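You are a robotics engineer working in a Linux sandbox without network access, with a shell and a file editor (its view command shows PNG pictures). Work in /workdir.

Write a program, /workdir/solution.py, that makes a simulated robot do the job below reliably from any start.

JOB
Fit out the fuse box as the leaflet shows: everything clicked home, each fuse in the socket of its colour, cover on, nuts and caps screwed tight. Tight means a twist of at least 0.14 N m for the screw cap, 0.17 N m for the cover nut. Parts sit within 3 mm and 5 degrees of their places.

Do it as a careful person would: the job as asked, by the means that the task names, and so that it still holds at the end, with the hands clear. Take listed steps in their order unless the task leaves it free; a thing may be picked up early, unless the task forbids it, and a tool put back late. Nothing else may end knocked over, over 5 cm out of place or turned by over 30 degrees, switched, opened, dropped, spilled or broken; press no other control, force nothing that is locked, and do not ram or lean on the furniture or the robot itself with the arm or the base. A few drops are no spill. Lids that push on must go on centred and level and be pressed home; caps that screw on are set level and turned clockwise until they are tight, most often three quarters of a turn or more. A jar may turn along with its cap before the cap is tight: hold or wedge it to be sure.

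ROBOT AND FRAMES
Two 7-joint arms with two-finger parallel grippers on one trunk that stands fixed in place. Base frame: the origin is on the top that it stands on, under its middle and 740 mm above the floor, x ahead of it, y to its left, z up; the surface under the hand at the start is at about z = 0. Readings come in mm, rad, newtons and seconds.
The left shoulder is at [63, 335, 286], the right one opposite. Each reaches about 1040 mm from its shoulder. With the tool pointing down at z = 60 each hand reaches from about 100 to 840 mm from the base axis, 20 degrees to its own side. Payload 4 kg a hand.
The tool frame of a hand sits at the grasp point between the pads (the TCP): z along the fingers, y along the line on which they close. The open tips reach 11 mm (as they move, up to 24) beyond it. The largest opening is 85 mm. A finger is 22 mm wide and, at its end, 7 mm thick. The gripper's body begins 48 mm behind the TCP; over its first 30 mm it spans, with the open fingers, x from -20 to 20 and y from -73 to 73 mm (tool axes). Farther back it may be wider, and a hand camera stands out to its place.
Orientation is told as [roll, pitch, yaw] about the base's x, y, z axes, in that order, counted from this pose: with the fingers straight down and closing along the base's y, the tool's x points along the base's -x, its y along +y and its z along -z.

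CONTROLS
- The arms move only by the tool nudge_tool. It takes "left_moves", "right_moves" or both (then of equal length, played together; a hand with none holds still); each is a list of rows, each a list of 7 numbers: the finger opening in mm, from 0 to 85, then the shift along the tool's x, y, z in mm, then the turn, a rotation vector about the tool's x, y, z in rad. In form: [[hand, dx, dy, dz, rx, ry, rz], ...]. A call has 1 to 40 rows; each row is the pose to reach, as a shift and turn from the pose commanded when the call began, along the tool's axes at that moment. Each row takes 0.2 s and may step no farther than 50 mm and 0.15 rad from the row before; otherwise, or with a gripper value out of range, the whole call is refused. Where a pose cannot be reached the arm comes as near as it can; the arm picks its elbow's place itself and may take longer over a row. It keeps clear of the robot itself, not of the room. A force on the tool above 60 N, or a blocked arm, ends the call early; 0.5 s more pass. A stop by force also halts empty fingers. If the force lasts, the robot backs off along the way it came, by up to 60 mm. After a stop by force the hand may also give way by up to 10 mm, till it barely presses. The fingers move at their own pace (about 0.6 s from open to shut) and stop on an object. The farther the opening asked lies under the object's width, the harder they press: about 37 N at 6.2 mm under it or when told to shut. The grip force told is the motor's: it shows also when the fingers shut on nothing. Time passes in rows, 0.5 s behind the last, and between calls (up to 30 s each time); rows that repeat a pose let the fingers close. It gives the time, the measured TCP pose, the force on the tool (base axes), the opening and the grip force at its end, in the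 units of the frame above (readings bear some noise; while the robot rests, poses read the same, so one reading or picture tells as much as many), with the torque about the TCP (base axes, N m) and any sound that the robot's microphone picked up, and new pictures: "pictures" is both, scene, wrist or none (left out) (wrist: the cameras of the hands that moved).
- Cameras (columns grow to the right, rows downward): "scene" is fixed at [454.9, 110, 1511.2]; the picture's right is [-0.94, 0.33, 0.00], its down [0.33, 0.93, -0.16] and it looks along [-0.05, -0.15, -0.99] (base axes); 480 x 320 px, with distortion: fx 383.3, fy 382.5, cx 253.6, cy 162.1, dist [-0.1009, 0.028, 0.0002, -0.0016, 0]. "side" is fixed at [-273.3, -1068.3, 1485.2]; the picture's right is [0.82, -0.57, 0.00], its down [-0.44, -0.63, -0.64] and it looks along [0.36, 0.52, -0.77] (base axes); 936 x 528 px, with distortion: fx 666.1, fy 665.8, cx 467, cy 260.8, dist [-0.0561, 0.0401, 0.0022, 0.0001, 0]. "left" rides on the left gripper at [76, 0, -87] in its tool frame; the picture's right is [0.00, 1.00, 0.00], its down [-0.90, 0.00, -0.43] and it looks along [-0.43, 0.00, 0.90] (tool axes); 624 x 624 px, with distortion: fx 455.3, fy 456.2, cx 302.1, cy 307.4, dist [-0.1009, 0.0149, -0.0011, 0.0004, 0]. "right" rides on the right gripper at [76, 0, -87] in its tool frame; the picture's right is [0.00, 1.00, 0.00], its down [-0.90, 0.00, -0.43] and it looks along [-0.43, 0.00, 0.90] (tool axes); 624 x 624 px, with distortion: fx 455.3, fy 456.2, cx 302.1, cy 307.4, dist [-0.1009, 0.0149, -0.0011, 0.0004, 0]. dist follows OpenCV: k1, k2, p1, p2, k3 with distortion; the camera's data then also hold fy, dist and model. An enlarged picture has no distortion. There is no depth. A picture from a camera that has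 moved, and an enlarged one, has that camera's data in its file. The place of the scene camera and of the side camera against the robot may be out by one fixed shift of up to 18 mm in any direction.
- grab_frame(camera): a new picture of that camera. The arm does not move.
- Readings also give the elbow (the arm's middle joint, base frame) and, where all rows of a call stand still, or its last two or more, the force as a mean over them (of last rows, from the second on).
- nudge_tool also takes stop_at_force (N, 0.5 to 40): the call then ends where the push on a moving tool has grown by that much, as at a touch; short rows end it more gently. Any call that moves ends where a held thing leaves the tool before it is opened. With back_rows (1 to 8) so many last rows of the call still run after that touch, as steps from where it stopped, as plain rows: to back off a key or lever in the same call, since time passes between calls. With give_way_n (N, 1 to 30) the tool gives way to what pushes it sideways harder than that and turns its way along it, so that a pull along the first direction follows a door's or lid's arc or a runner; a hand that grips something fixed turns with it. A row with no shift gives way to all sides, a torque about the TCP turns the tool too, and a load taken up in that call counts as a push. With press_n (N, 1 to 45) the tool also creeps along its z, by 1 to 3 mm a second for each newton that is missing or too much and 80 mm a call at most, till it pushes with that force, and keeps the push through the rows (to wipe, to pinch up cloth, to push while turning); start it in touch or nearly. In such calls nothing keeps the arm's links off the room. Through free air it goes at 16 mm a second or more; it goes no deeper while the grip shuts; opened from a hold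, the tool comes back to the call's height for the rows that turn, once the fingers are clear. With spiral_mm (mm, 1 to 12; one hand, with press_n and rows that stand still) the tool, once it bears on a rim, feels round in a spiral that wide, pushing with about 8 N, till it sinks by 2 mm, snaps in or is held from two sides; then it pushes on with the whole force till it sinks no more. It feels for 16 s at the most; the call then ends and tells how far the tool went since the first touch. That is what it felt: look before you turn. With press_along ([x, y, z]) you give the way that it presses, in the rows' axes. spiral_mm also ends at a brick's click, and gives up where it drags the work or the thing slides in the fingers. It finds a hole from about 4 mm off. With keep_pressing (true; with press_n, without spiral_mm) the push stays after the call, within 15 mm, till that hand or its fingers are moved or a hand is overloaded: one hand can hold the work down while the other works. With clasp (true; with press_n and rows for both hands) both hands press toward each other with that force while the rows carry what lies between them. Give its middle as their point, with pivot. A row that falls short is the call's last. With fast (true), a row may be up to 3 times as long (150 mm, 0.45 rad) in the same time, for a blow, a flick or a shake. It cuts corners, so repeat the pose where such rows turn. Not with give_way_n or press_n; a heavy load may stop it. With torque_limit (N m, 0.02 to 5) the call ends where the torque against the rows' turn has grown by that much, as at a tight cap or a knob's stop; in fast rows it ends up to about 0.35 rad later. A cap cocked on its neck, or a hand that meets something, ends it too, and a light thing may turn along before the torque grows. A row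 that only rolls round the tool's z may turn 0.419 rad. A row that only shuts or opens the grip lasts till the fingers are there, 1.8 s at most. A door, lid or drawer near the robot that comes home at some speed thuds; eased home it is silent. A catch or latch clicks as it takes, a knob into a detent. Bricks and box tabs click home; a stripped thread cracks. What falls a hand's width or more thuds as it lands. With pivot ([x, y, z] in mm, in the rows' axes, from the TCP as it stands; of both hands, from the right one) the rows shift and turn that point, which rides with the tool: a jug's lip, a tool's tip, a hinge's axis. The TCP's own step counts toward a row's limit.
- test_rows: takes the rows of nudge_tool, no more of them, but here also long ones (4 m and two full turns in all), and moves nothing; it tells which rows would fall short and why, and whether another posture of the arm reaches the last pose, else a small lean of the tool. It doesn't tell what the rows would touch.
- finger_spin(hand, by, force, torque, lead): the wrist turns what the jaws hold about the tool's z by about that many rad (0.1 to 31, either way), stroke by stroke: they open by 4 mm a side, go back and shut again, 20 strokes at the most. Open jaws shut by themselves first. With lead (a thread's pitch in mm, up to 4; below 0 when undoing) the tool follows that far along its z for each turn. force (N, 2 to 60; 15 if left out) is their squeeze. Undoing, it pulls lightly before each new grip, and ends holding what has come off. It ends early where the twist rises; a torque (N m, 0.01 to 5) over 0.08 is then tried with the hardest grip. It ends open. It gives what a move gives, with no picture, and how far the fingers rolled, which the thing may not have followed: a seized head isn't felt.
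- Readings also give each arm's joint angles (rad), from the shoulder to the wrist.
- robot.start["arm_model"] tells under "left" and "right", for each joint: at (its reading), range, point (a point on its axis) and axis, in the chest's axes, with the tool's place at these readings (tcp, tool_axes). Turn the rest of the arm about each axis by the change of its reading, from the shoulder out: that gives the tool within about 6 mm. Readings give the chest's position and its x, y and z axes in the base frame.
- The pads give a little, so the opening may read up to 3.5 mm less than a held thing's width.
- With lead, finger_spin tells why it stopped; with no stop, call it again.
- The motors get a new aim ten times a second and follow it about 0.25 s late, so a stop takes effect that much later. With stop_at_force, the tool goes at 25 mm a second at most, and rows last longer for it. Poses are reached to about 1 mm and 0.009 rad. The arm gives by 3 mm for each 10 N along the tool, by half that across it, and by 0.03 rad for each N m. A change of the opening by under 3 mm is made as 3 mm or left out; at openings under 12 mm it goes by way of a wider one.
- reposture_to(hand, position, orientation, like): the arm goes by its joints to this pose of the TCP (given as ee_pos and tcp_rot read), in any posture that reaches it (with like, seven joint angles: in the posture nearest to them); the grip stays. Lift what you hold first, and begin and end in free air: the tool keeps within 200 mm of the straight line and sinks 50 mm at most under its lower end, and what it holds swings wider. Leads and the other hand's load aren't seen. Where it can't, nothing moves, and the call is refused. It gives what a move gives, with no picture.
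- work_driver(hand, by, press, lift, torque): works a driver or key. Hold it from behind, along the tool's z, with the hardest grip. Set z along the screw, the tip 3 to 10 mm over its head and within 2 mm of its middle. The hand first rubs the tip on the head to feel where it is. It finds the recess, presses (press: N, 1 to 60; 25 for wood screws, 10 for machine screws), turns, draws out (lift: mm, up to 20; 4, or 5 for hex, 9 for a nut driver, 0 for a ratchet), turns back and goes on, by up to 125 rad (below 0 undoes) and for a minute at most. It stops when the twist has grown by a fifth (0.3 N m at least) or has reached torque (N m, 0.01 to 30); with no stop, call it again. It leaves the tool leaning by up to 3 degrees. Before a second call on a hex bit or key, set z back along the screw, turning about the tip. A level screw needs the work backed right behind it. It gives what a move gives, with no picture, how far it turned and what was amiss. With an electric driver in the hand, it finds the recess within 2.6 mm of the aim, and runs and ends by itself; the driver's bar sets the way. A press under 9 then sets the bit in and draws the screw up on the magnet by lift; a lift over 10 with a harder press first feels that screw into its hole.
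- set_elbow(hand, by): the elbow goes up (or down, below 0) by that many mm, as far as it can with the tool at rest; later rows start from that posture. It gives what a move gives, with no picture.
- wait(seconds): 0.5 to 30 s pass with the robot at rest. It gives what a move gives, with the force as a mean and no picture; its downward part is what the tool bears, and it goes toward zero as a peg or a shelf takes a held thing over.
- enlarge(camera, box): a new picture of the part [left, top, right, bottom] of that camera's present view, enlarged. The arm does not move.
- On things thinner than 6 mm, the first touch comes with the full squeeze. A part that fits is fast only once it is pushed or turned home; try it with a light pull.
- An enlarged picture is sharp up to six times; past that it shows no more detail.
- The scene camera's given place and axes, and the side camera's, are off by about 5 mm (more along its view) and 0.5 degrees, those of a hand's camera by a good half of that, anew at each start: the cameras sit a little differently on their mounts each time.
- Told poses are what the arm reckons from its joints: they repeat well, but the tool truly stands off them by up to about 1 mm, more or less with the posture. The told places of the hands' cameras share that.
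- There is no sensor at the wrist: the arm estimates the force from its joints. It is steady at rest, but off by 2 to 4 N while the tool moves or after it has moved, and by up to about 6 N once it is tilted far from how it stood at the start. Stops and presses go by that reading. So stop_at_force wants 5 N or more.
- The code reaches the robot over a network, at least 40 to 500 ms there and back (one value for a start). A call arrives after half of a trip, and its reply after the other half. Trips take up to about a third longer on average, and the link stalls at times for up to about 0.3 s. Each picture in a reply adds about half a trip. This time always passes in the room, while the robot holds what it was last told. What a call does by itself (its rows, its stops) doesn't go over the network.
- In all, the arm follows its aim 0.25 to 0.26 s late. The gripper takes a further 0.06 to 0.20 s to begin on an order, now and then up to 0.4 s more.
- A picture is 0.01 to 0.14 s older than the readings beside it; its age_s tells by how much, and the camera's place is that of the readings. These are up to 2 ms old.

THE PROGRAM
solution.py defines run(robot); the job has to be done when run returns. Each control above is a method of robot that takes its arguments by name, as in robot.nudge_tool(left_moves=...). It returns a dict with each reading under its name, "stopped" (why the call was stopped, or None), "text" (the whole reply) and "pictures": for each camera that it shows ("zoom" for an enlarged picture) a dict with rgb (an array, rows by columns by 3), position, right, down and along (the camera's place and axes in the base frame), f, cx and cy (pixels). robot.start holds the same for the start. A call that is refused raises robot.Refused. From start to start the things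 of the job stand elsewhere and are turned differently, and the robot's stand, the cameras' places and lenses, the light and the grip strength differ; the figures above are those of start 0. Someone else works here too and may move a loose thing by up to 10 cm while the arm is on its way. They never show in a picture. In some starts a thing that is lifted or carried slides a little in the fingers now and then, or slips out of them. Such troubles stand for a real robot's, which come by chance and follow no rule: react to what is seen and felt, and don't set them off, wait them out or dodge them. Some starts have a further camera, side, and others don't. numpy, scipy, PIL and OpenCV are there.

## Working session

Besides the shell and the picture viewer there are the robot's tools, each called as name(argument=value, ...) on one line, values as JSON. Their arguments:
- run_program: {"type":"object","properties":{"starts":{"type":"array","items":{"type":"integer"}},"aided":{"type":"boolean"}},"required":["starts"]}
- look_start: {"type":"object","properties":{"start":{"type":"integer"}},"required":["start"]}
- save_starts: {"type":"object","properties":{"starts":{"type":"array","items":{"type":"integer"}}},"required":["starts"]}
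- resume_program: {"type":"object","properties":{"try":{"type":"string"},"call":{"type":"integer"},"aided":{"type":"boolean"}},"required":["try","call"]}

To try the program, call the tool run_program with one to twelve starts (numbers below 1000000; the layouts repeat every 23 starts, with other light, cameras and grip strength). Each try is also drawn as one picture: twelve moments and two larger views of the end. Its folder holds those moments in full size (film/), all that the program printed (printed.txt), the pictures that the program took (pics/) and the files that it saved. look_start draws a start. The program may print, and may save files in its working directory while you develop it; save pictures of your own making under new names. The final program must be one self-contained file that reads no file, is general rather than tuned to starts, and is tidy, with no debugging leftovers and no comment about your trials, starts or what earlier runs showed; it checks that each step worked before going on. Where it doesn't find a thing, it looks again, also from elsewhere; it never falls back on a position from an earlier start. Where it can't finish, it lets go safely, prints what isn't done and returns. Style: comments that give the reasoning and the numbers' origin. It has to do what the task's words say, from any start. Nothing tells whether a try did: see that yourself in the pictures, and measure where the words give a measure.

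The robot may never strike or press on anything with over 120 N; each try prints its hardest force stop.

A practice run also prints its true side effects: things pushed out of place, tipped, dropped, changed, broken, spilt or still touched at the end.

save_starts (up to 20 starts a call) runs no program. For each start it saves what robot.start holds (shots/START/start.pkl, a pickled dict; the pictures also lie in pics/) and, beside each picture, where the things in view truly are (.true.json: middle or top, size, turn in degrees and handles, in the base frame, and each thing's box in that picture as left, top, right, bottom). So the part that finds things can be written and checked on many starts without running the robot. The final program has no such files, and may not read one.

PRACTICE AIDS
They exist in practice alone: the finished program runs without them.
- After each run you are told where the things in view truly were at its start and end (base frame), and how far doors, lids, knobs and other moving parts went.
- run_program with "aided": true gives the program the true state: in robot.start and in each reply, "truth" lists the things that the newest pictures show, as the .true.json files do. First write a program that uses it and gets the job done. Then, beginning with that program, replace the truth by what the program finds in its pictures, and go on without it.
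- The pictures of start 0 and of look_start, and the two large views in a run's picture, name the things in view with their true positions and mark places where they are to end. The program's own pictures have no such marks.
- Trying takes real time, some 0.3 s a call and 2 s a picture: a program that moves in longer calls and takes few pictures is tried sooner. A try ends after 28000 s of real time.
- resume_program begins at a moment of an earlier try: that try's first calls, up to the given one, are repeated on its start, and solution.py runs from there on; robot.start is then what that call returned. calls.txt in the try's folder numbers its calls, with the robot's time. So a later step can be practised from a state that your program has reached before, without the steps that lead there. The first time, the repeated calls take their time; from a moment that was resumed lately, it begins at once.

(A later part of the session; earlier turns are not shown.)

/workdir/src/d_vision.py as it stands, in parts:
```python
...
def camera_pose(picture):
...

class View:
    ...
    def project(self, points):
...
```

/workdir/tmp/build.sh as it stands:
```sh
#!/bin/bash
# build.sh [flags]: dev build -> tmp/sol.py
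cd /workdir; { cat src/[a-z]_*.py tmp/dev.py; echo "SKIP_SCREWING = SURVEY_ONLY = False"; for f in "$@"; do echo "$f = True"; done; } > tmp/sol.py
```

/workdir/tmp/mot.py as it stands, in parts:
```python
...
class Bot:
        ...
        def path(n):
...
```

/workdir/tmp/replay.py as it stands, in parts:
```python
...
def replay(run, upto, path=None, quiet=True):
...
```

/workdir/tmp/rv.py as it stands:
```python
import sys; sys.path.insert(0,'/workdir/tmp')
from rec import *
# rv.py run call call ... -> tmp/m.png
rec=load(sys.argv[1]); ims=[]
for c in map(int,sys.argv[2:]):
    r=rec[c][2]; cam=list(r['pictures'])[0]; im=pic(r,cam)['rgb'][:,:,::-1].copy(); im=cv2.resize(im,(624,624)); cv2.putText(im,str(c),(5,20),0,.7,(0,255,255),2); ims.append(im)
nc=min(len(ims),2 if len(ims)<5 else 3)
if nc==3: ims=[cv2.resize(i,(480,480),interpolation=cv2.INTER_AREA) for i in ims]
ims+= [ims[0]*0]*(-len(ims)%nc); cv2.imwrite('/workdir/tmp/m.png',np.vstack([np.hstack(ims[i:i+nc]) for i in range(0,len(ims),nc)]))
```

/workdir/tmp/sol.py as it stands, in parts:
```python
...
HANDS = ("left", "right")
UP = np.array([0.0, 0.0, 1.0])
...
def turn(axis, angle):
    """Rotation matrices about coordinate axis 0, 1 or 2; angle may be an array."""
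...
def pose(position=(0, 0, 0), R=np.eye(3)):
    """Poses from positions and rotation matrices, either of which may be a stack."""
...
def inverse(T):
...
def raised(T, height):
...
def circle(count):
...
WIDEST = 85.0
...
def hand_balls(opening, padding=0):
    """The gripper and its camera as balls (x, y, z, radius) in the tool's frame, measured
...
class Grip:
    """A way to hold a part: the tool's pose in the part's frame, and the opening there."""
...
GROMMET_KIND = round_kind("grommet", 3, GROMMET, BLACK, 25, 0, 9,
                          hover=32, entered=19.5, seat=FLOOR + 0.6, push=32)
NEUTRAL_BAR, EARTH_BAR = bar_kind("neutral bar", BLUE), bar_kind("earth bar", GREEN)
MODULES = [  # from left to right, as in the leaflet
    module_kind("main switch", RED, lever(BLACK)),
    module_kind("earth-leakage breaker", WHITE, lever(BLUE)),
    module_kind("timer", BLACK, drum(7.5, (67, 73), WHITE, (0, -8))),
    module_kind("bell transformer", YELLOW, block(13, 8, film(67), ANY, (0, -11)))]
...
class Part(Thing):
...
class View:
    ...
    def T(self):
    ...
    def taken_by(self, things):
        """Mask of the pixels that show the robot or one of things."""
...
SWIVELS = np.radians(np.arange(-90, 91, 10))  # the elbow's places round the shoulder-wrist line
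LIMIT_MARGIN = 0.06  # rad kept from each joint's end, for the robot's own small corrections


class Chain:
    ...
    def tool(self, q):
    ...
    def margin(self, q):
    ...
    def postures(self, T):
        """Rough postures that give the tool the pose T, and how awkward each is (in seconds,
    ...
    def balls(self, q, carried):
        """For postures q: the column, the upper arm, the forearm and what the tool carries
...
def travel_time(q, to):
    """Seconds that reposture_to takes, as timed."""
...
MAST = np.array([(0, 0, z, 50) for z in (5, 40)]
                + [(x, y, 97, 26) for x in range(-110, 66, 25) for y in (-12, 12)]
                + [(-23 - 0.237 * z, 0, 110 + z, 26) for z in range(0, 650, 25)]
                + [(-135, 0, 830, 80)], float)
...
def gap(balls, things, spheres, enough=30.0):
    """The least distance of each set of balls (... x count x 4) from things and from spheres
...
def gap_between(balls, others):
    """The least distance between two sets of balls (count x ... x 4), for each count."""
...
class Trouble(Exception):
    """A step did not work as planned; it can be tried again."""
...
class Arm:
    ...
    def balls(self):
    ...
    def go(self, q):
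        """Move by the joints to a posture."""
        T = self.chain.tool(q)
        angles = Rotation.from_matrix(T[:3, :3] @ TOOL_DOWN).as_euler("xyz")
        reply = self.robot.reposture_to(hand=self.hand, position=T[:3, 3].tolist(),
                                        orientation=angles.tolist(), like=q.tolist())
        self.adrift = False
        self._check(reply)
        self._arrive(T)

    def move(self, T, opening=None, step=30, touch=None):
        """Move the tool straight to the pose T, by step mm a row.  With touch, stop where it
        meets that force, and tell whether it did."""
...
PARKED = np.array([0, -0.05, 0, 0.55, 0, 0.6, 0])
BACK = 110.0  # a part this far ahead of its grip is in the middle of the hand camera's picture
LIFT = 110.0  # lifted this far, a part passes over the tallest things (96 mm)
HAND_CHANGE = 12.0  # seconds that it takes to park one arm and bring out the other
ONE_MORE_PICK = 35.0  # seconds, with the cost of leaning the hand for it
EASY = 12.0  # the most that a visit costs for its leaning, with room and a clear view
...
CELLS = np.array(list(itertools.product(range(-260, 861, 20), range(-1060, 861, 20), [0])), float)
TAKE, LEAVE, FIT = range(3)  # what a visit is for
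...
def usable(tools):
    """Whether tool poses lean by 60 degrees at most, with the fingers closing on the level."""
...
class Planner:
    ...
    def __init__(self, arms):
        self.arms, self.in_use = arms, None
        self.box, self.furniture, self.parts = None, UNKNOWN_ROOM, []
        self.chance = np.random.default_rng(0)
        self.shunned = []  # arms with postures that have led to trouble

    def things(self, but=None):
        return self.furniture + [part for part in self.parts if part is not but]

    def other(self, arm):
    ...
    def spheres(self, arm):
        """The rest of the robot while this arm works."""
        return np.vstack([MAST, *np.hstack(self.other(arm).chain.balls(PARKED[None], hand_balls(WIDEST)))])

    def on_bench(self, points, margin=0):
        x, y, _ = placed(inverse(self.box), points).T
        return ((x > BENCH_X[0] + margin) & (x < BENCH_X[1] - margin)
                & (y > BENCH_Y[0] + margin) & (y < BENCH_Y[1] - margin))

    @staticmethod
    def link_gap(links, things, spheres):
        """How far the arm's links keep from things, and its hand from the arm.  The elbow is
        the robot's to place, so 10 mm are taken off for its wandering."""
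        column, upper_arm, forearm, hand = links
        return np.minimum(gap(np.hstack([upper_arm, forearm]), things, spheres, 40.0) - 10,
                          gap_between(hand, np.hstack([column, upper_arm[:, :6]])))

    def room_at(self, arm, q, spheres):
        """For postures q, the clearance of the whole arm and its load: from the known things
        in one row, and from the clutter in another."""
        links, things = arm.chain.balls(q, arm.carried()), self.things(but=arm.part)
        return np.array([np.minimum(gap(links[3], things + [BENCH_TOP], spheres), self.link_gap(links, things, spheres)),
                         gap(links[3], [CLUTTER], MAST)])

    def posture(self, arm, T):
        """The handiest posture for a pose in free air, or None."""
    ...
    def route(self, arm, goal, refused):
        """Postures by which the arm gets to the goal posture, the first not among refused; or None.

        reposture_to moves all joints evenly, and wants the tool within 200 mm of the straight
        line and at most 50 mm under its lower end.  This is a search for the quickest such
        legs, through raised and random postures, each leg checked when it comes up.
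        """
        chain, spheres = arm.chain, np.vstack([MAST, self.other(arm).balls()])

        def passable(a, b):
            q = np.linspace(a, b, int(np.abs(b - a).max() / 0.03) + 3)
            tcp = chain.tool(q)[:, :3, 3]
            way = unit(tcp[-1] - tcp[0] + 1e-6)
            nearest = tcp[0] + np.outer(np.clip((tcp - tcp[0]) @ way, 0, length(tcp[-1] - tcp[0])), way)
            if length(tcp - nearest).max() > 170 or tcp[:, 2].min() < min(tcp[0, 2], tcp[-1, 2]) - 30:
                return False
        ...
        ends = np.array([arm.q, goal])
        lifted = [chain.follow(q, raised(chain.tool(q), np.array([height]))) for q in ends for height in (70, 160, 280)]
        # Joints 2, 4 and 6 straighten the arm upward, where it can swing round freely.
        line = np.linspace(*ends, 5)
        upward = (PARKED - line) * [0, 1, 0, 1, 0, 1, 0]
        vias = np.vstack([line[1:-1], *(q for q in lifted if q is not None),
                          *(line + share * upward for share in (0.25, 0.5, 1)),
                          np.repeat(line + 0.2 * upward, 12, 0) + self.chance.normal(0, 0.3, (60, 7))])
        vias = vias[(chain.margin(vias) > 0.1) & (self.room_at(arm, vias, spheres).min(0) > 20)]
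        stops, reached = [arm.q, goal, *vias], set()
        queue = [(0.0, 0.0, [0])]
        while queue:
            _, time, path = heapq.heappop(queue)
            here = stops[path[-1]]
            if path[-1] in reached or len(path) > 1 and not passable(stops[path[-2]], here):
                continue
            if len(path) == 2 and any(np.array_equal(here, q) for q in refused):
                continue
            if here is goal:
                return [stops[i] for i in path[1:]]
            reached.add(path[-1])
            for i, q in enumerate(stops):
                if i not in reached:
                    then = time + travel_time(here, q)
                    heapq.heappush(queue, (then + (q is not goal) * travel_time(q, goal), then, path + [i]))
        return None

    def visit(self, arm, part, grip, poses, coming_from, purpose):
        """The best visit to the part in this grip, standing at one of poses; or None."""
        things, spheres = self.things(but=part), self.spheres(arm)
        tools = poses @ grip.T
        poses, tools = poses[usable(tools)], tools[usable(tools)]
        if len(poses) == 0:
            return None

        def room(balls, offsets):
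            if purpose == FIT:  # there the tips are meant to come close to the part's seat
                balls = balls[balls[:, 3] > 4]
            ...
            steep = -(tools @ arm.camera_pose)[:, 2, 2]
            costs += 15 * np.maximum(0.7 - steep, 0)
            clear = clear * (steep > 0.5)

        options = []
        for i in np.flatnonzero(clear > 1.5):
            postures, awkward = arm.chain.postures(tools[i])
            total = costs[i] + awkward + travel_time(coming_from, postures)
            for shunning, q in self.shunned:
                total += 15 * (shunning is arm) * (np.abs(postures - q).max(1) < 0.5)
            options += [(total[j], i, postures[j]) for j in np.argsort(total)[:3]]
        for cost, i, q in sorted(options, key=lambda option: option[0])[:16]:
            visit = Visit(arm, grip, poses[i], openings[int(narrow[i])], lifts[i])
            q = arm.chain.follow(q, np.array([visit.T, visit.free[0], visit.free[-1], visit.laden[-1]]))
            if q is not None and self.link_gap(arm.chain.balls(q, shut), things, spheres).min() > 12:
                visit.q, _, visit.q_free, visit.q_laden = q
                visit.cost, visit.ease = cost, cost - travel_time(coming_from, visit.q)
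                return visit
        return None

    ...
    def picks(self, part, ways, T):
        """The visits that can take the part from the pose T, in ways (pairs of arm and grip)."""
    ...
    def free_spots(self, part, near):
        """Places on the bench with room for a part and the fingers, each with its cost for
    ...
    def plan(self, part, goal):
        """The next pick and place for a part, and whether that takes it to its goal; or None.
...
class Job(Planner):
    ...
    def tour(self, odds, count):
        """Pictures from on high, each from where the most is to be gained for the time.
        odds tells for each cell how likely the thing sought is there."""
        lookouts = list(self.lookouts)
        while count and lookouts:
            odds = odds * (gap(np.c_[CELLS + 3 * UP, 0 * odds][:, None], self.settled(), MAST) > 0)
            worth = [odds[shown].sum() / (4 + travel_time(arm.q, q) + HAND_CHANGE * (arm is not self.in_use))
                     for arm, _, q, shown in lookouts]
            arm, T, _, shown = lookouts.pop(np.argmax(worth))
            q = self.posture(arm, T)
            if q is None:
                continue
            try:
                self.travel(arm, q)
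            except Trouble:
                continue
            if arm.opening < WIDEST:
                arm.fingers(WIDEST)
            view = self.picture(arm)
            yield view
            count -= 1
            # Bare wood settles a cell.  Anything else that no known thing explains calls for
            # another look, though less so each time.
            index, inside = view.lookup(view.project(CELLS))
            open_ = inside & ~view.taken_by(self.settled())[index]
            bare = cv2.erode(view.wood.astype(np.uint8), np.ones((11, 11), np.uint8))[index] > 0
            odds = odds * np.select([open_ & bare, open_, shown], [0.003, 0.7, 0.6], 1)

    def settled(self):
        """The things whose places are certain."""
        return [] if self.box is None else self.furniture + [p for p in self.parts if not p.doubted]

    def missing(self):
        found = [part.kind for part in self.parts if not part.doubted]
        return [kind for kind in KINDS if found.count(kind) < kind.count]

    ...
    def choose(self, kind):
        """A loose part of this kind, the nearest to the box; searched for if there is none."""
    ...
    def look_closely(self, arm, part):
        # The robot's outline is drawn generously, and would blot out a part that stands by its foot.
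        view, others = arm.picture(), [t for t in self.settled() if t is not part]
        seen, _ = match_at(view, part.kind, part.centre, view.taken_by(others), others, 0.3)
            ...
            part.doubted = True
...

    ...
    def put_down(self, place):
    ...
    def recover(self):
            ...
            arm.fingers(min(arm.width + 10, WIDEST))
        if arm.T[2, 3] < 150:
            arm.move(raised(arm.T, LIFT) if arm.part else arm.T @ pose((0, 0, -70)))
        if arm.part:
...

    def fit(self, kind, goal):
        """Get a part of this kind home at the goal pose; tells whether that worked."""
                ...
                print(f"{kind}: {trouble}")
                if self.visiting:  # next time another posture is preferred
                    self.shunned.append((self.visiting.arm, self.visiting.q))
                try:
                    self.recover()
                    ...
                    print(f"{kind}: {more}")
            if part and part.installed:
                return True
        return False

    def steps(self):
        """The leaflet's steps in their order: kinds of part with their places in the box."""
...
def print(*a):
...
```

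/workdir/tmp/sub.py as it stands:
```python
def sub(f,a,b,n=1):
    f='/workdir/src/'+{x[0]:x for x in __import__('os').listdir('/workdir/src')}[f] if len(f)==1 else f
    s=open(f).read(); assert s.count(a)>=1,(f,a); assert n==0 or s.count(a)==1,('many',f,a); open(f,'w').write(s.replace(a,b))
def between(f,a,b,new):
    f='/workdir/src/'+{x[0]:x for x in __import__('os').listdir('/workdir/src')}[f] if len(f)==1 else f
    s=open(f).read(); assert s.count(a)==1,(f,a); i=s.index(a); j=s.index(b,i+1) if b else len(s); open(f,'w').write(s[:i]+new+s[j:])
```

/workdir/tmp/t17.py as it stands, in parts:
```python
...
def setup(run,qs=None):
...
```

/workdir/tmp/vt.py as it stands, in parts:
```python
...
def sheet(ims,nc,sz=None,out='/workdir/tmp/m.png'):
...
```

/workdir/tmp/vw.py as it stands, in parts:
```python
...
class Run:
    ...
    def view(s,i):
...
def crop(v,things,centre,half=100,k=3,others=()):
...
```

```bash
cd /workdir; python - <<'E'
import sys; sys.path.insert(0,'tmp')
from sub import *
between('h','    @staticmethod\n    def link_gap','    def room_at(','''    @staticmethod
    def link_gap(links, things, spheres):
        """How far the arm's links keep from things, and its hand from the arm.  The elbow is
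        the robot's to place, so the forearm is made 10 mm thicker for its wandering."""
        column, upper_arm, forearm, hand = links
        return np.minimum(gap(np.hstack([upper_arm, forearm + [0, 0, 0, 10]]), things, spheres),
                          gap_between(hand, np.hstack([column, upper_arm[:, :6]])) - 10)

''')
sub('h','''        """The rest of the robot while this arm works."""
        return np.vstack([MAST, *np.hstack(self.other(arm).chain.balls(PARKED[None], hand_balls(WIDEST)))])
''','''        """The rest of the robot while this arm works."""
        parked = np.hstack(self.other(arm).chain.balls(PARKED[None], hand_balls(WIDEST)))[0]
        return np.vstack([MAST, parked + ARM_MARGIN])
''')
sub('h','np.vstack([MAST, self.other(arm).balls()])','np.vstack([MAST, self.other(arm).balls() + ARM_MARGIN])')
sub('h','BACK = 110.0','ARM_MARGIN = [0, 0, 0, 20]  # the robot stops short when one arm comes within 13 mm of the other\nBACK = 110.0')
sub('h','''        return self.furniture + [part for part in self.parts if part is not but]
''','''        """The things whose places are known."""
        return self.furniture + [part for part in self.parts if part is not but and not part.doubted]
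''')
between('i','    def settled(','    def missing(','')
sub('i','[t for t in self.settled() if t is not part]','self.things(but=part)')
sub('i','''            odds = odds * (gap(np.c_[CELLS + 3 * UP, 0 * odds][:, None], self.settled(), MAST) > 0)
''','''            known = [] if self.box is None else self.things()
            odds = odds * (gap(np.c_[CELLS + 3 * UP, 0 * odds][:, None], known, MAST) > 0)
''')
sub('i','view.taken_by(self.settled())','view.taken_by(known and self.things())')
sub('i','self.settled()','self.things()')
E
bash tmp/build.sh; cd tmp; python t17.py; cat > t18.py <<'E'
from t17 import *
r,j=setup('018_start6'); k,g=j.steps()[3]
j.parts=[p for p in j.parts if p.kind is not GROMMET_KIND]
p=j.choose(k); print(p.centre,p.T[:3,:3]); j.in_use=j.arms[1]
import sol
for it in range(3):
    tr=j.transfer
    def tr2(picks,part,targets,purpose,least=np.inf):
        out=tr(picks,part,targets,purpose,least); print('  ',purpose,targets[0,:3,3].round(),'up',targets[0,2,2].round(),len(targets),'least %.1f'%least,out and '%.1f'%out[2]); return out
    j.transfer=tr2 if it==1 else tr
    pick,place,final=j.plan(p,g); j.transfer=tr; print(pick.arm.hand,final,place.at[:3,3],place.at[2,2],pick.cost,place.cost); p.T=place.at
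    if it==0: print([(pk.arm.hand,pk.grip.T[2,2].round(2),round(pk.ease,1)) for pk in j.picks(p,list(itertools.product(j.arms,k.grips)),p.T) if usable(pk.grip.T)])
E
python t18.py | cut -c1-600 | head -50
```

```text
[  21.66 -103.71   13.  ] [ 1.66  0.69 -0.    1.89  0.    0.56  0.7 ] [ 1.66  0.49 -0.    1.79  0.    0.86  0.7 ] [  21.66 -103.71  142.8 ]
[[ 17.  22.  11. -11.   0.  28.  28.  29.  30.  19.  18.  22.]
 [ 30.  30.  30.  30.  30.  30.  30.  30.  30.  30.  30.  22.]] [[ 466.  544.  593.  609.  592.  543.  469.  377.  278.  179.   92.   22.]
 [ 329.  255.  163.   62.  -37. -124. -191. -231. -241. -221. -173. -104.]
 [1122. 1042.  950.  852.  748.  643.  540.  441.  349.  268.  198.  143.]]
[True, True, True]
[156.72 195.03   7.01] [[-0.   -1.   -0.03]
 [-0.   -0.03  1.  ]
 [-1.    0.   -0.  ]]
right False [ 28.7  133.47   7.  ] 6.123233995736766e-17 4.727562823960741 4.4747565168694425
[('right', -0.5, 2.2), ('right', -0.5, 4.2), ('right', -0.71, 4.9), ('right', -0.71, 4.9), ('right', -0.5, 4.2), ('right', -0.5, 2.2)]
   2 [324.  63.  17.] up 1.0 2 least inf None
   1 [ 40. 140.   0.] up 1.0 12 least inf 27.7
   1 [ 40. 140.   0.] up 1.0 12 least inf 27.7
   1 [ 480. -500.    0.] up 1.0 12 least 25.1 None
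   1 [280. 440.   0.] up 1.0 12 least 25.1 None
   1 [ 400. -440.    0.] up 1.0 12 least 24.4 None
   1 [  40. -120.    0.] up 1.0 12 least 24.2 None
   1 [300. 640.   0.] up 1.0 12 least 24.2 None
   1 [ 580. -240.    0.] up 1.0 12 least 24.0 None
   1 [ 80. 640.   0.] up 1.0 12 least 23.9 None
   1 [ 340. -500.    0.] up 1.0 12 least 23.3 None
   1 [ 60. 560.   0.] up 1.0 12 least 23.3 None
   1 [360. 420.   0.] up 1.0 12 least 23.3 None
   1 [120. 180.   0.] up 1.0 12 least 23.1 None
   1 [ 280. -420.    0.] up 1.0 12 least 22.6 None
   1 [ 580. -500.    0.] up 1.0 12 least 22.6 None
   1 [220. 660.   0.] up 1.0 12 least 22.5 None
   1 [ 660. -300.    0.] up 1.0 12 least 22.3 None
   1 [ 240. -500.    0.] up 1.0 12 least 21.9 None
   1 [440. 400.   0.] up 1.0 12 least 21.5 None
   1 [ 660. -420.    0.] up 1.0 12 least 21.0 None
   1 [ 160. -520.    0.] up 1.0 12 least 19.8 None
   1 [ 220. -260.    0.] up 1.0 12 least 19.8 None
   1 [ 600. -160.    0.] up 1.0 12 least 19.4 None
   1 [ 380. -360.    0.] up 1.0 12 least 19.4 None
   1 [ 660. -520.    0.] up 1.0 12 least 19.1 None
   1 [280. 560.   0.] up 1.0 12 least 18.9 None
   1 [ 27. 140.   7.] up 0.0 12 least -7.3 None
   1 [ 467. -500.    7.] up 0.0 12 least -9.9 None
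   1 [267. 440.   7.] up 0.0 12 least -9.9 None
   1 [ 387. -440.    7.] up 0.0 12 least -10.6 None
   1 [  27. -120.    7.] up 0.0 12 least -10.8 None
   1 [287. 640.   7.] up 0.0 12 least -10.8 None
   1 [ 567. -240.    7.] up 0.0 12 least -11.0 None
   1 [ 67. 640.   7.] up 0.0 12 least -11.1 None
   1 [ 327. -500.    7.] up 0.0 12 least -11.7 None
   1 [ 47. 560.   7.] up 0.0 12 least -11.7 None
   1 [347. 420.   7.] up 0.0 12 least -11.7 None
   1 [107. 180.   7.] up 0.0 12 least -11.9 None
   1 [ 267. -420.    7.] up 0.0 12 least -12.4 None
   1 [ 567. -500.    7.] up 0.0 12 least -12.4 None
   1 [207. 660.   7.] up 0.0 12 least -12.5 None
   1 [ 647. -300.    7.] up 0.0 12 least -12.7 None
   1 [ 227. -500.    7.] up 0.0 12 least -13.1 None
   1 [427. 400.   7.] up 0.0 12 least -13.5 None
```

```bash
cd /workdir/tmp; cat > t19.py <<'E'
from replay import *
import itertools
S,j,F,R=replay('018_start6',128)
np.set_printoptions(precision=2,suppress=True,linewidth=200)
p=F['come_to']['part']; g=F['come_to']['goal']; k=p.kind
pickle.dump((j.box,[(p.kind.name,p.T,p.installed) for p in j.parts],[a.q for a in j.arms]),open('st6.pkl','wb'))
print(p.T)
print([(pk.arm.hand,pk.grip.T[2,2].round(2),pk.grip.width,round(pk.ease,1),bool(S.usable(pk.grip.T))) for pk in j.picks(p,list(itertools.product(j.arms,k.grips)),p.T)])
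tr=j.transfer; n=0
def tr2(picks,part,targets,purpose,least=np.inf):
    global n; n+=1
    out=tr(picks,part,targets,purpose,least)
    if out or n<4: print('  ',purpose,targets[0,:3,3].round(),'up',targets[0,2,2].round(),len(targets),'least %.1f'%least,out and '%.1f'%out[2])
    return out
j.transfer=tr2; j.plan(p,g)
E
time python t19.py | sed 's/np.float64//g' | cut -c1-1200 | head -40
```

```text
[[ -0.    -0.5   -0.87  51.3 ]
 [  0.    -0.87   0.5  133.47]
 [ -1.     0.     0.     7.  ]
 [  0.     0.     0.     1.  ]]
[('left', 0.5, 64.0, 12.1, False), ('left', 0.5, 64.0, 10.0, False), ('left', -0.87, 64.0, 16.5, True), ('left', -0.87, 64.0, 16.5, True), ('left', 0.5, 64.0, 10.0, False), ('left', 0.5, 64.0, 12.1, False), ('right', 0.5, 64.0, 7.4, False), ('right', 0.5, 64.0, 5.4, False), ('right', 0.26, 64.0, 0.5, False), ('right', 0.26, 64.0, 0.6, False), ('right', 0.0, 64.0, 2.8, False), ('right', 0.0, 64.0, 0.0, False), ('right', -0.26, 64.0, 1.9, False), ('right', -0.26, 64.0, 0.6, False), ('right', -0.5, 64.0, 5.0, True), ('right', -0.5, 64.0, 5.0, True), ('right', -0.26, 64.0, 0.6, False), ('right', -0.26, 64.0, 1.9, False), ('right', -0.0, 64.0, 0.0, False), ('right', -0.0, 64.0, 2.8, False), ('right', 0.26, 64.0, 0.6, False), ('right', 0.26, 64.0, 0.5, False), ('right', 0.5, 64.0, 5.4, False), ('right', 0.5, 64.0, 7.4, False), ('right', 0.0, 26.0, -0.0, False), ('right', 0.0, 26.0, 0.0, False), ('right', 0.0, 26.0, -0.0, False), ('right', 0.0, 26.0, 0.0, False)]
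   2 [324.  63.  17.] up 1.0 2 least inf None
   1 [ 40. 140.   0.] up 1.0 12 least inf 53.2
   1 [ 40. 140.   0.] up 1.0 12 least inf 53.2
   1 [280. 440.   0.] up 1.0 12 least 50.6 48.4
   1 [ 400. -440.    0.] up 1.0 12 least 49.9 45.9
   1 [ 400. -440.    0.] up 1.0 12 least 49.9 45.9
   1 [ 580. -240.    0.] up 1.0 12 least 45.5 45.2
   1 [ 580. -240.    0.] up 1.0 12 least 45.5 45.2
   1 [ 27. 140.   7.] up 0.0 12 least 13.9 3.0
   1 [ 27. 140.   7.] up 0.0 5 least 13.9 3.0
real	0m47.095s
user	0m49.459s
sys	0m0.470s
```

```bash
cd /workdir; python - <<'E'
import sys; sys.path.insert(0,'tmp')
from sub import *
sub('h','ONE_MORE_PICK = 35.0','ONE_MORE_PICK = 50.0')
sub('h','''        self.shunned = []  # arms with postures that have led to trouble''','''        self.shunned = []  # arms with postures that have been tried without success''')
sub('h','''        vias = vias[(chain.margin(vias) > 0.1) & (self.room_at(arm, vias, spheres).min(0) > 20)]
        stops, reached = [arm.q, goal, *vias], set()
''','''        vias = vias[(chain.margin(vias) > 0.1) & (np.abs(vias[:, 5]) > WRIST_BEND)
                    & (self.room_at(arm, vias, spheres).min(0) > 20)]
        stops, reached = [arm.q, goal, *vias], set()
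        # A load is carried low, so that it comes to no harm if it falls.
        tolls = 0.01 * chain.tool(np.array(stops))[:, 2, 3] * (arm.part is not None)
''')
sub('h','then = time + travel_time(here, q)','then = time + travel_time(here, q) + tolls[i]')
sub('h','''            for shunning, q in self.shunned:''','''            total += 6 * (purpose != TAKE) * (postures[:, 5] * coming_from[5] < 0)
            for shunning, q in self.shunned:''')
sub('h','''            if q is not None and self.link_gap(arm.chain.balls(q, shut), things, spheres).min() > 12:
''','''            if (q is not None and (q[:, 5] * np.sign(q[0, 5])).min() > WRIST_BEND
                    and self.link_gap(arm.chain.balls(q, shut), things, spheres).min() > 12):
''')
sub('e','''LIMIT_MARGIN = 0.06  # rad kept from each joint's end, for the robot's own small corrections
''','''LIMIT_MARGIN = 0.06  # rad kept from each joint's end, for the robot's own small corrections
WRIST_BEND = 0.12  # rad kept from a straight wrist, where the joints beside it turn wildly
''')
sub('g','''        """Move by the joints to a posture."""
        T = self.chain.tool(q)
''','''        """Move by the joints to a posture."""
        if self.part and q[5] * self.q[5] < 0:
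            # With a load the robot only takes its wrist through the straight in a short move.
            straight = self.q + (q - self.q) * self.q[5] / (self.q[5] - q[5])
            for bend in np.sign([self.q[5], q[5]]) * WRIST_BEND:
                self._reposture(np.r_[straight[:5], bend, straight[6]])
        self._reposture(q)

    def _reposture(self, q):
        T = self.chain.tool(q)
''')
between('i','        if arm.T[2, 3] < 150:\n','    def fit(','''        # With a part it goes straight up, without one back the way it came; failing that, the other way.
        for up in (arm.part is not None, arm.part is None):
            if arm.T[2, 3] < 130:
                with contextlib.suppress(Trouble):
                    arm.move(raised(arm.T, 90) if up else arm.T @ pose((0, 0, -90)))
        if arm.part:
            part, grip = arm.part, Grip(inverse(arm.held), arm.held_width, False)
            for rest, (spot, _) in itertools.product(part.kind.rests, self.free_spots(part, part.centre)):
                place = self.visit(arm, part, grip, pose(spot, turn(2, circle(24))) @ rest, arm.q, LEAVE)
                if place:
                    self.shunned.append((arm, place.q))
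                    return self.put_down(place)
            raise Trouble(f"there is no room to put the {part.kind} down")

''')
sub('i','''                if self.visiting:  # next time another posture is preferred
                    self.shunned.append((self.visiting.arm, self.visiting.q))
''','')
sub('i','''            if part and part.installed:
                return True
''','''            if part and part.installed:
                return True
            if self.visiting:  # so as not to go round in circles
                self.shunned.append((self.visiting.arm, self.visiting.q))
''')
E
awk '$1>=40 && $1<=250' runs/018_start8/log.txt | grep -v "found\|close look\|last look\|loose" | cut -c1-130
```

```text
  51  170.6 STEP grommet real 237
  51  170.6 SURVEY 20 missing [] colours (1, 0, 2, 3) least q 0.70
  51  170.6   plan right final lean 0 0 opening 41.0 cost 5.3 12.6
  61  188.4    held tight [-0.26 -1.67 -0.  ] [-0.  0. -0.] support 0.54
  61  188.4    box [-0.07 -0.11  0.15] support 0.70
  63  191.4    touch 18.4 [0.1 0.1] grip 24.9
  64  193.1    pressed 16.2 [-0.3  0.4] [-7.  -8.4 31.6] ['None', 'snap']
  67  196.3    check [ 0.4 -0.2 -1.1] 0.000 support 0.91
  67  196.3 STEP grommet real 274
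  67  196.3   plan right final lean 0 0 opening 41.0 cost 1.8 2.7
  78  213.0    held tight [ 1.05 -2.3   0.  ] [-0. -0.  0.] support 0.55
  78  213.0    box [0.01 0.   0.13] support 0.70
  80  216.0    touch 18.8 [-0.5 -0.1] grip 24.9
  81  217.7    pressed 17.4 [-0.3 -0.1] [-9.2 -8.1 32.1] ['None', 'snap']
  84  221.2    check [ 0.9  0.3 -1.2] 0.000 support 0.91
  84  221.2 STEP grommet real 317
  84  221.2   plan right [100. 120.   0.] lean 15 15 opening 41.0 cost 5.3 5.4
  98  249.5   plan right final lean 0 0 opening 41.0 cost 1.8 13.9
 109  264.3    held tight [-0.51 -2.15 -0.  ] [-0. -0.  0.] support 0.55
 109  264.3    box [-0.09  0.21  0.15] support 0.72
 111  267.4    touch 17.7 [0.6 0.1] grip 24.9
 112  269.1    pressed 16.5 [0.4 0.3] [-6.3 -4.8 32.6] ['None', 'snap']
 115  272.5    check [ 0.7  0.2 -1.1] 0.000 support 0.93
 115  272.5 STEP earth bar real 386
 115  272.5   plan right [ 169. -173.    7.] lean 30 30 opening 42.0 cost 6.9 7.2
 129  294.8   plan right [ 380. -640.    0.] lean 45 45 opening 80.0 cost 12.4 11.7
 144  322.7   plan right final lean 0 0 opening 30.0 cost 3.7 8.4
 155  340.6    held tight [-1.72  2.1  -0.  ] [0. 0. 0.] support 0.60
 155  340.6    box [ 0.3   0.06 -0.08] support 0.80
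 157  343.7    touch 16.5 [-1.2  0.1] grip 13.9
 158  345.4    pressed 16.5 [-1.2  0.2] [-7.7 -4.  31.8] ['snap', 'None']
 161  349.2    check [-0.2 -0.1 -0.2] 0.000 support 0.86
 161  349.2 STEP neutral bar real 492
 161  349.2   plan right [ 93. 109.   7.] lean 15 15 opening 42.0 cost 7.3 3.0
 175  373.2   plan right [100. 120.   0.] lean 30 60 opening 80.0 cost 8.3 17.2
 194  407.6   plan right final lean 0 0 opening 30.0 cost 6.9 5.7
 206  428.4    held tight [1.39 1.66 0.  ] [ 0. -0.  0.] support 0.66
 206  428.4    box [-0.21 -0.51  0.29] support 0.79
 208  431.4    touch 20.1 [-0.8  0.4] grip 13.9
 209  434.5    !! nudge_tool stopped in row 5 (right hand): it sank and bears again, or is held from two sides; the commanded pose
 209  434.5    spiral 15.8 [-2.   0.1] stopped in row 5 (right hand): it sank and bears again, or is held from two sides; the comm
 209  434.5    pressed 15.8 [-2.   0.1] [-1.2  1.3  2.5] ['None', 'snap']
 212  437.2    check [-0.2 -0.7 -0.2] 0.008 support 0.79
 212  437.2 STEP main switch real 600
 212  437.2   plan right [ 440. -540.    0.] lean 45 45 opening 61.0 cost 11.4 12.1
 226  467.3   plan right final lean 0 0 opening 61.0 cost 5.2 5.0
 237  487.1    held tight [ 1.16 -0.75  0.  ] [ 0. -0.  0.] support 0.53
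 237  487.1    box [-0.26  0.05  0.02] support 0.82
 239  492.7    touch 24.9 [0.9 0.4] grip 44.7
 240  510.4    spiral 18.8 [-0.7  1.2] None
 240  510.4    pressed 18.8 [-0.7  1.2] [4.8 1.1 4.5] ['None', 'None']
 243  513.7    check [-1.3 -0.3 -1.1] 0.008 support 0.85
 243  513.7 STEP earth-leakage breaker real 691
 243  513.7   plan right final lean 0 0 opening 61.0 cost 4.4 2.0
```

```bash
cd /workdir; awk '$1>=244 && $1<=262' runs/018_start8/log.txt | cut -c1-130; python tmp/rec.py 018_start8 236 241 | cut -c1-200; grep -h "mount" runs/018_start8/log.txt | cut -c1-100; python tmp/rv.py 018_start8 237 243 206 155
```

```text
 246  517.6    close look (array([ 1.3, -2.1, -0.1]), 'up 1.0 quality 0.83')
 248  519.5    last look [-0.5 -0.1 -0.2] 0.000 support 0.47 colour 0.70
 254  528.2    held loose [-0.72 -1.09  1.3 ] [ 0.1 -0.2  0.1] support 0.88
 254  528.2    held tight [-0.53 -1.04  0.  ] [-0.  0. -0.] support 0.53
 254  528.2    box [-0.13  0.1   0.02] support 0.76
 256  534.0    touch 19.6 [-0.2 -0.2] grip 44.7
 257  535.7    pressed 18.5 [-0.2  0.1] [-5.7 -5.4 26.7] ['None', 'snap']
 260  538.8    check [-0.8  0.  -2.3] 0.002 support 0.83
 260  538.8 STEP timer real 719
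 260  538.8   plan right [ 440. -560.    0.] lean 30 60 opening 61.0 cost 13.3 15.6
236 nudge right {'right_moves': '1 rows last [0.0, -0.0, -0.0, 27.0, -0.0, 0.0, -0.0]'} 
      t 487.1 pos [326.4, 70.8, 171.1] rot [0.004, 0.002, 1.566] F [0.0, -0.3, -1.9] open 44.7 34.3 | None None
237 grab_frame right
238 nudge right {'right_moves': '1 rows last [0.0, -1.43, 0.7, 0.0, -0.0, 0.0, -0.0]'} 
      t 488.5 pos [325.7, 72.3, 171.1] rot [0.004, 0.0, 1.566] F [0.3, -0.1, -2.3] open 44.7 33.4 | None None
239 nudge right {'right_moves': '17 rows last [0.0, -0.0, -0.0, 84.98, -0.0, -0.0, 0.0]', 'stop_at_force': 6} 
      t 492.7 pos [326.2, 72.7, 93.7] rot [0.002, -0.002, 1.567] F [0.2, 1.0, -1.7] open 44.7 33.8 | stopped in row 17 (right hand): the force on the tool changed by as much as was asked; the commande
240 nudge right {'right_moves': '5 rows last [0.0, 0.0, 0.0, 0.0, 0.0, 0.0, 0.0]', 'press_n': 28, 'spiral_mm': 3} 
      t 510.4 pos [324.6, 73.5, 87.6] rot [-0.009, 0.008, 1.536] F [4.8, 1.1, 4.5] open 45.5 34.1 | None None
241 nudge right {'right_moves': '1 rows last [61.0, 0.0, 0.0, 0.0, 0.0, 0.0, 0.0]'} 
      t 512.1 pos [324.2, 73.1, 87.9] rot [-0.009, 0.011, 1.541] F [-0.2, 0.6, -1.3] open 61.5 0.0 | None None
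  12   30.6    mount [ 0.87 -2.31  1.52] [1.  3.6 0. ] box [374.5  15.2   0. ] -0.0011 misfit [-0.1 
  22   61.0    mount [ 3.11  1.66 -2.7 ] [-1.1 -1.  -0. ] box [375.9  12.9   0. ] -0.0052 misfit [ 0
```

View /workdir/tmp/m.png

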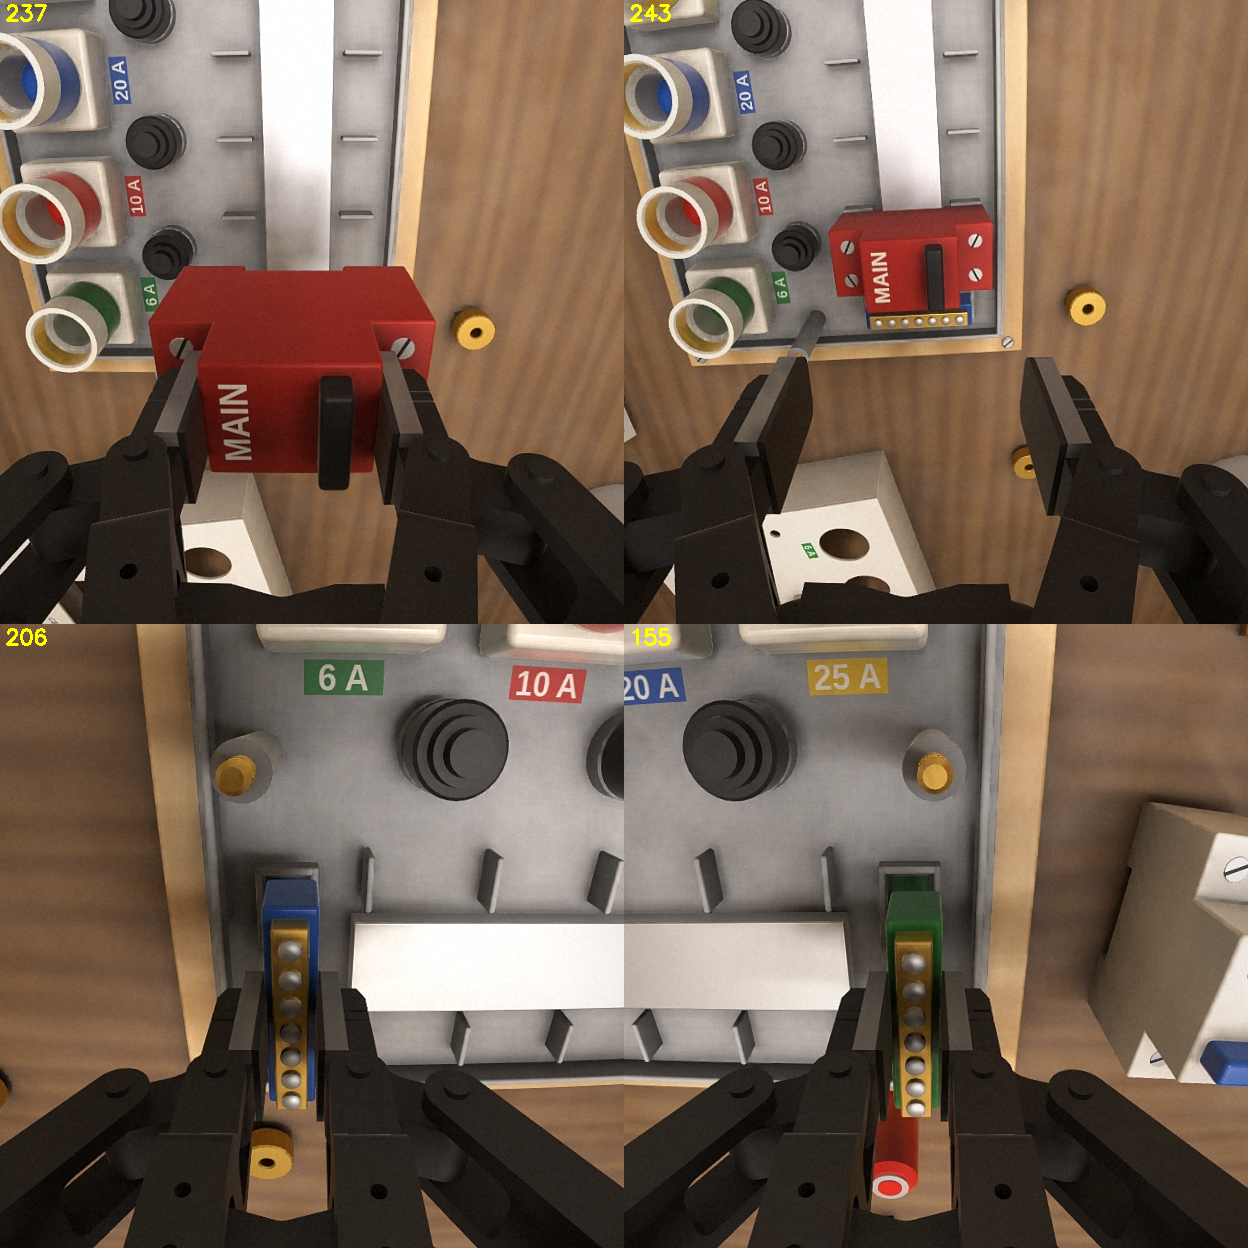

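```bash
cd /workdir; python tmp/rec.py 018_start8 63 66 | cut -c1-200;  python tmp/rec.py 018_start8 256 259 | cut -c1-200; grep -h "held loose" -B0 runs/018_start{1,5,6,8,11}/log.txt | cut -c1-100
```

```text
63 nudge right {'right_moves': '4 rows last [0.0, 0.0, -0.0, 17.24, 0.0, -0.0, 0.0]', 'stop_at_force': 6} 
      t 191.4 pos [396.2, 72.7, 51.4] rot [0.0, 0.0, -0.265] F [-0.1, -0.6, 1.7] open 24.9 33.8 | stopped in row 4 (right hand): the force on the tool changed by as much as was asked; the commanded po
64 nudge right {'right_moves': '5 rows last [0.0, 0.0, 0.0, 0.0, 0.0, 0.0, 0.0]', 'press_n': 32} 
      t 193.1 pos [395.8, 73.0, 49.2] rot [0.0, 0.0, -0.265] F [-7.0, -8.4, 31.6] open 24.9 33.8 | None snap
65 nudge right {'right_moves': '1 rows last [33.0, 0.0, 0.0, 0.0, 0.0, 0.0, 0.0]'} 
      t 194.8 pos [395.7, 72.8, 49.1] rot [0.0, 0.0, -0.265] F [-0.1, 0.6, 0.5] open 33.6 0.1 | None None
66 nudge right {'right_moves': '4 rows last [33.0, 1.37, -2.98, -119.48, 0.0, 0.0, 0.0]'} 
      t 196.3 pos [394.3, 70.0, 151.7] rot [0.0, 0.0, -0.265] F [-0.9, 0.6, -1.2] open 33.6 0.0 | None None
256 nudge right {'right_moves': '17 rows last [0.0, 0.0, 0.0, 84.98, 0.0, 0.0, 0.0]', 'stop_at_force': 6} 
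      t 534.0 pos [324.8, 31.8, 88.4] rot [0.0, -0.002, 1.568] F [-0.2, 0.3, -2.7] open 44.7 34.2 | stopped in row 17 (right hand): the force on the tool changed by as much as was asked; the commanded
257 nudge right {'right_moves': '5 rows last [0.0, 0.0, 0.0, 0.0, 0.0, 0.0, 0.0]', 'press_n': 28} 
      t 535.7 pos [324.8, 32.1, 87.3] rot [0.0, -0.002, 1.568] F [-5.7, -5.4, 26.7] open 44.7 33.6 | None snap
258 nudge right {'right_moves': '1 rows last [61.0, 0.0, 0.0, 0.0, 0.0, 0.0, 0.0]'} 
      t 537.2 pos [324.8, 32.1, 87.4] rot [0.0, -0.003, 1.568] F [0.1, 1.2, -0.1] open 61.2 0.0 | None None
259 nudge right {'right_moves': '4 rows last [61.0, 1.61, 1.71, -118.01, 0.0, 0.0, -0.0]'} 
      t 538.8 pos [323.1, 29.6, 193.0] rot [-0.002, -0.003, 1.568] F [0.4, -0.4, -0.5] open 61.2 0.1 | None None
  60  177.7    held loose [-1.5  -1.22  1.09] [ 0.2 -0.3  0. ] support 0.62
--
 105  250.6    held loose [1.06 1.02 1.73] [-0.1  1.8  0. ] support 0.65
--
  46  128.4    held loose [-1.32 -0.21  1.84] [ 0.1  0.4 -0. ] support 0.56
--
  77  177.8    held loose [-1.48 -0.38  1.75] [-0.   0.2  0. ] support 0.61
--
 107  224.6    held loose [-1.73 -0.04  2.06] [ 0.   0.4 -0. ] support 0.62
--
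  61  188.4    held loose [-1.2  -1.82  1.21] [-0.  -0.7  0. ] support 0.60
--
  78  213.0    held loose [-0.27 -2.43  2.12] [-0.   0.2  0. ] support 0.72
--
 109  264.3    held loose [-1.64 -2.29  1.8 ] [-0.   0.3 -0. ] support 0.65
--
 155  340.6    held loose [-2.36  2.09  0.81] [ 0.2  0.9 -0.1] support 0.66
--
 206  428.4    held loose [ 1.56  1.63 -0.03] [0.1 0.2 0.1] support 0.66
--
 237  487.1    held loose [ 1.08 -0.72  1.54] [0.2 0.1 0.1] support 0.74
--
 254  528.2    held loose [-0.72 -1.09  1.3 ] [ 0.1 -0.2  0.1] support 0.88
--
  59  163.8    held loose [-0.61 -0.04  1.6 ] [ 0.2  0.4 -0. ] support 0.66
--
  76  188.9    held loose [-1.69 -0.31  0.92] [ 0.1  0.2 -0. ] support 0.63
```

```bash
cd /workdir/tmp; cat > t20.py <<'E'
from vw import *
R=Run('018_start8'); ims=[]
for i,k in ((78,GROMMET_KIND),(155,EARTH_BAR),(237,MODULES[0])):
    v=R.view(i); T,o=R.tool(i); print(R.rec[i][1],v.middle,o,(inverse(T)@v.told)[:3,3])
    g=[g for g in k.grips if g.fits]
    for gr in g[:1]:
        P=Part(k,T@inverse(gr.T)); print(v.project(P.centre)); ims.append(crop(v,[P],P.centre,110,2))
sheet(ims,3)
E
python t20.py
```

```text
{'camera': 'right'} [302.1 307.4] 24.9 [ 75.9   -2.33 -86.28]
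[300.58 380.23]
{'camera': 'right'} [302.1 307.4] 13.9 [ 76.94   2.57 -86.75]
[283.72 384.5 ]
{'camera': 'right'} [302.1 307.4] 44.7 [ 78.47  -0.53 -85.55]
[294.71 368.1 ]
```

View /workdir/tmp/m.png

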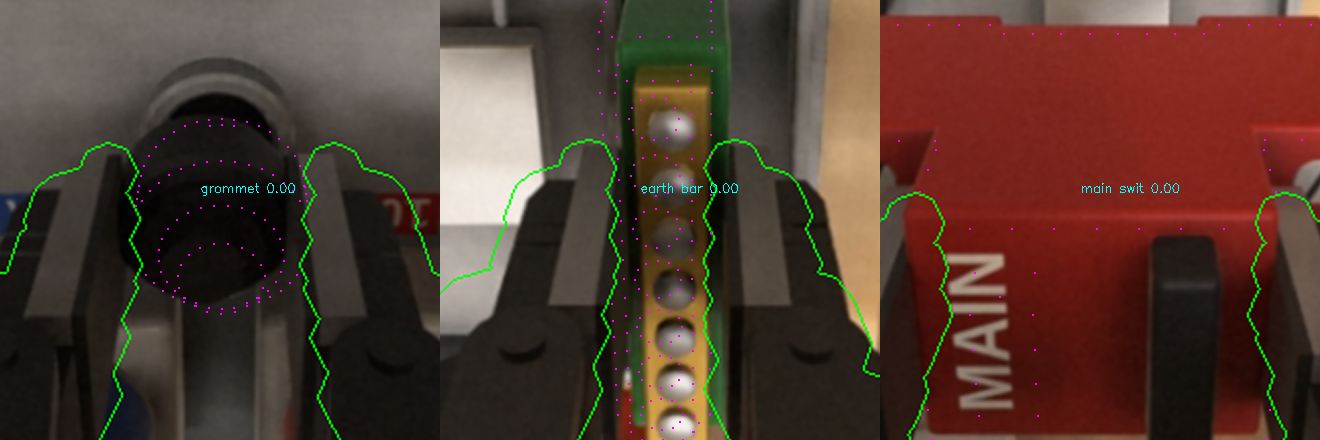

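```bash
cd /workdir/tmp; cat > t21.py <<'E'
from vw import *
for run in ('018_start8','018_start6','018_start1'):
    R=Run(run); print(run, [k for k in R.rec[12][2]][:12] if run=='018_start8' else '')
    for h in HANDS:
        rows=[]
        for i,(n,k,r) in enumerate(R.rec):
            if n=='grab_frame' and k['camera']==h:
                T,o=R.tool(i); C=camera_pose(r['pictures'][h]); L=inverse(T)@C
                d=L[:3,3]-[76,0,-87]; rows.append(np.r_[d,T[:3,:3]@d,Rotation.from_matrix(L[:3,:3]).as_rotvec()*1000])
        rows=np.array(rows); print(h,len(rows),'mean',rows.mean(0),'\n     sd',rows.std(0))
E
python t21.py
```

```text
018_start8 ['stopped', 'text', 'taken', 'pictures']
left 11 mean [   0.34    0.3     0.51   -0.71   -0.5    -0.31 -349.25 -348.35 1543.93] 
     sd [0.56 0.48 0.28 0.36 0.3  0.11 0.95 0.7  0.82]
right 52 mean [   0.34   -0.38    0.49    0.71   -1.92   -0.53 -348.75 -349.27 1543.79] 
     sd [1.3  1.52 0.55 0.33 0.34 0.32 1.12 1.02 0.74]
018_start6 
left 23 mean [   0.78   -0.15    0.43    0.89    0.34   -0.42 -347.91 -348.45 1543.32] 
     sd [0.46 0.42 0.29 0.3  0.27 0.19 1.58 1.26 0.61]
right 20 mean [   0.1     1.08    0.65   -1.2     1.25   -0.54 -349.24 -350.13 1542.88] 
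     sd [0.82 1.1  0.39 0.24 0.45 0.24 0.58 1.3  0.65]
018_start1 
left 9 mean [   0.12    0.09    0.29   -0.4     0.07   -0.21 -348.62 -349.62 1539.92] 
     sd [0.35 0.38 0.23 0.37 0.26 0.11 0.73 1.27 0.58]
right 15 mean [   0.28   -0.55    0.35   -0.51   -1.25   -0.42 -348.74 -348.04 1540.67] 
     sd [0.97 0.75 0.44 0.26 0.33 0.18 1.45 1.36 0.52]
```

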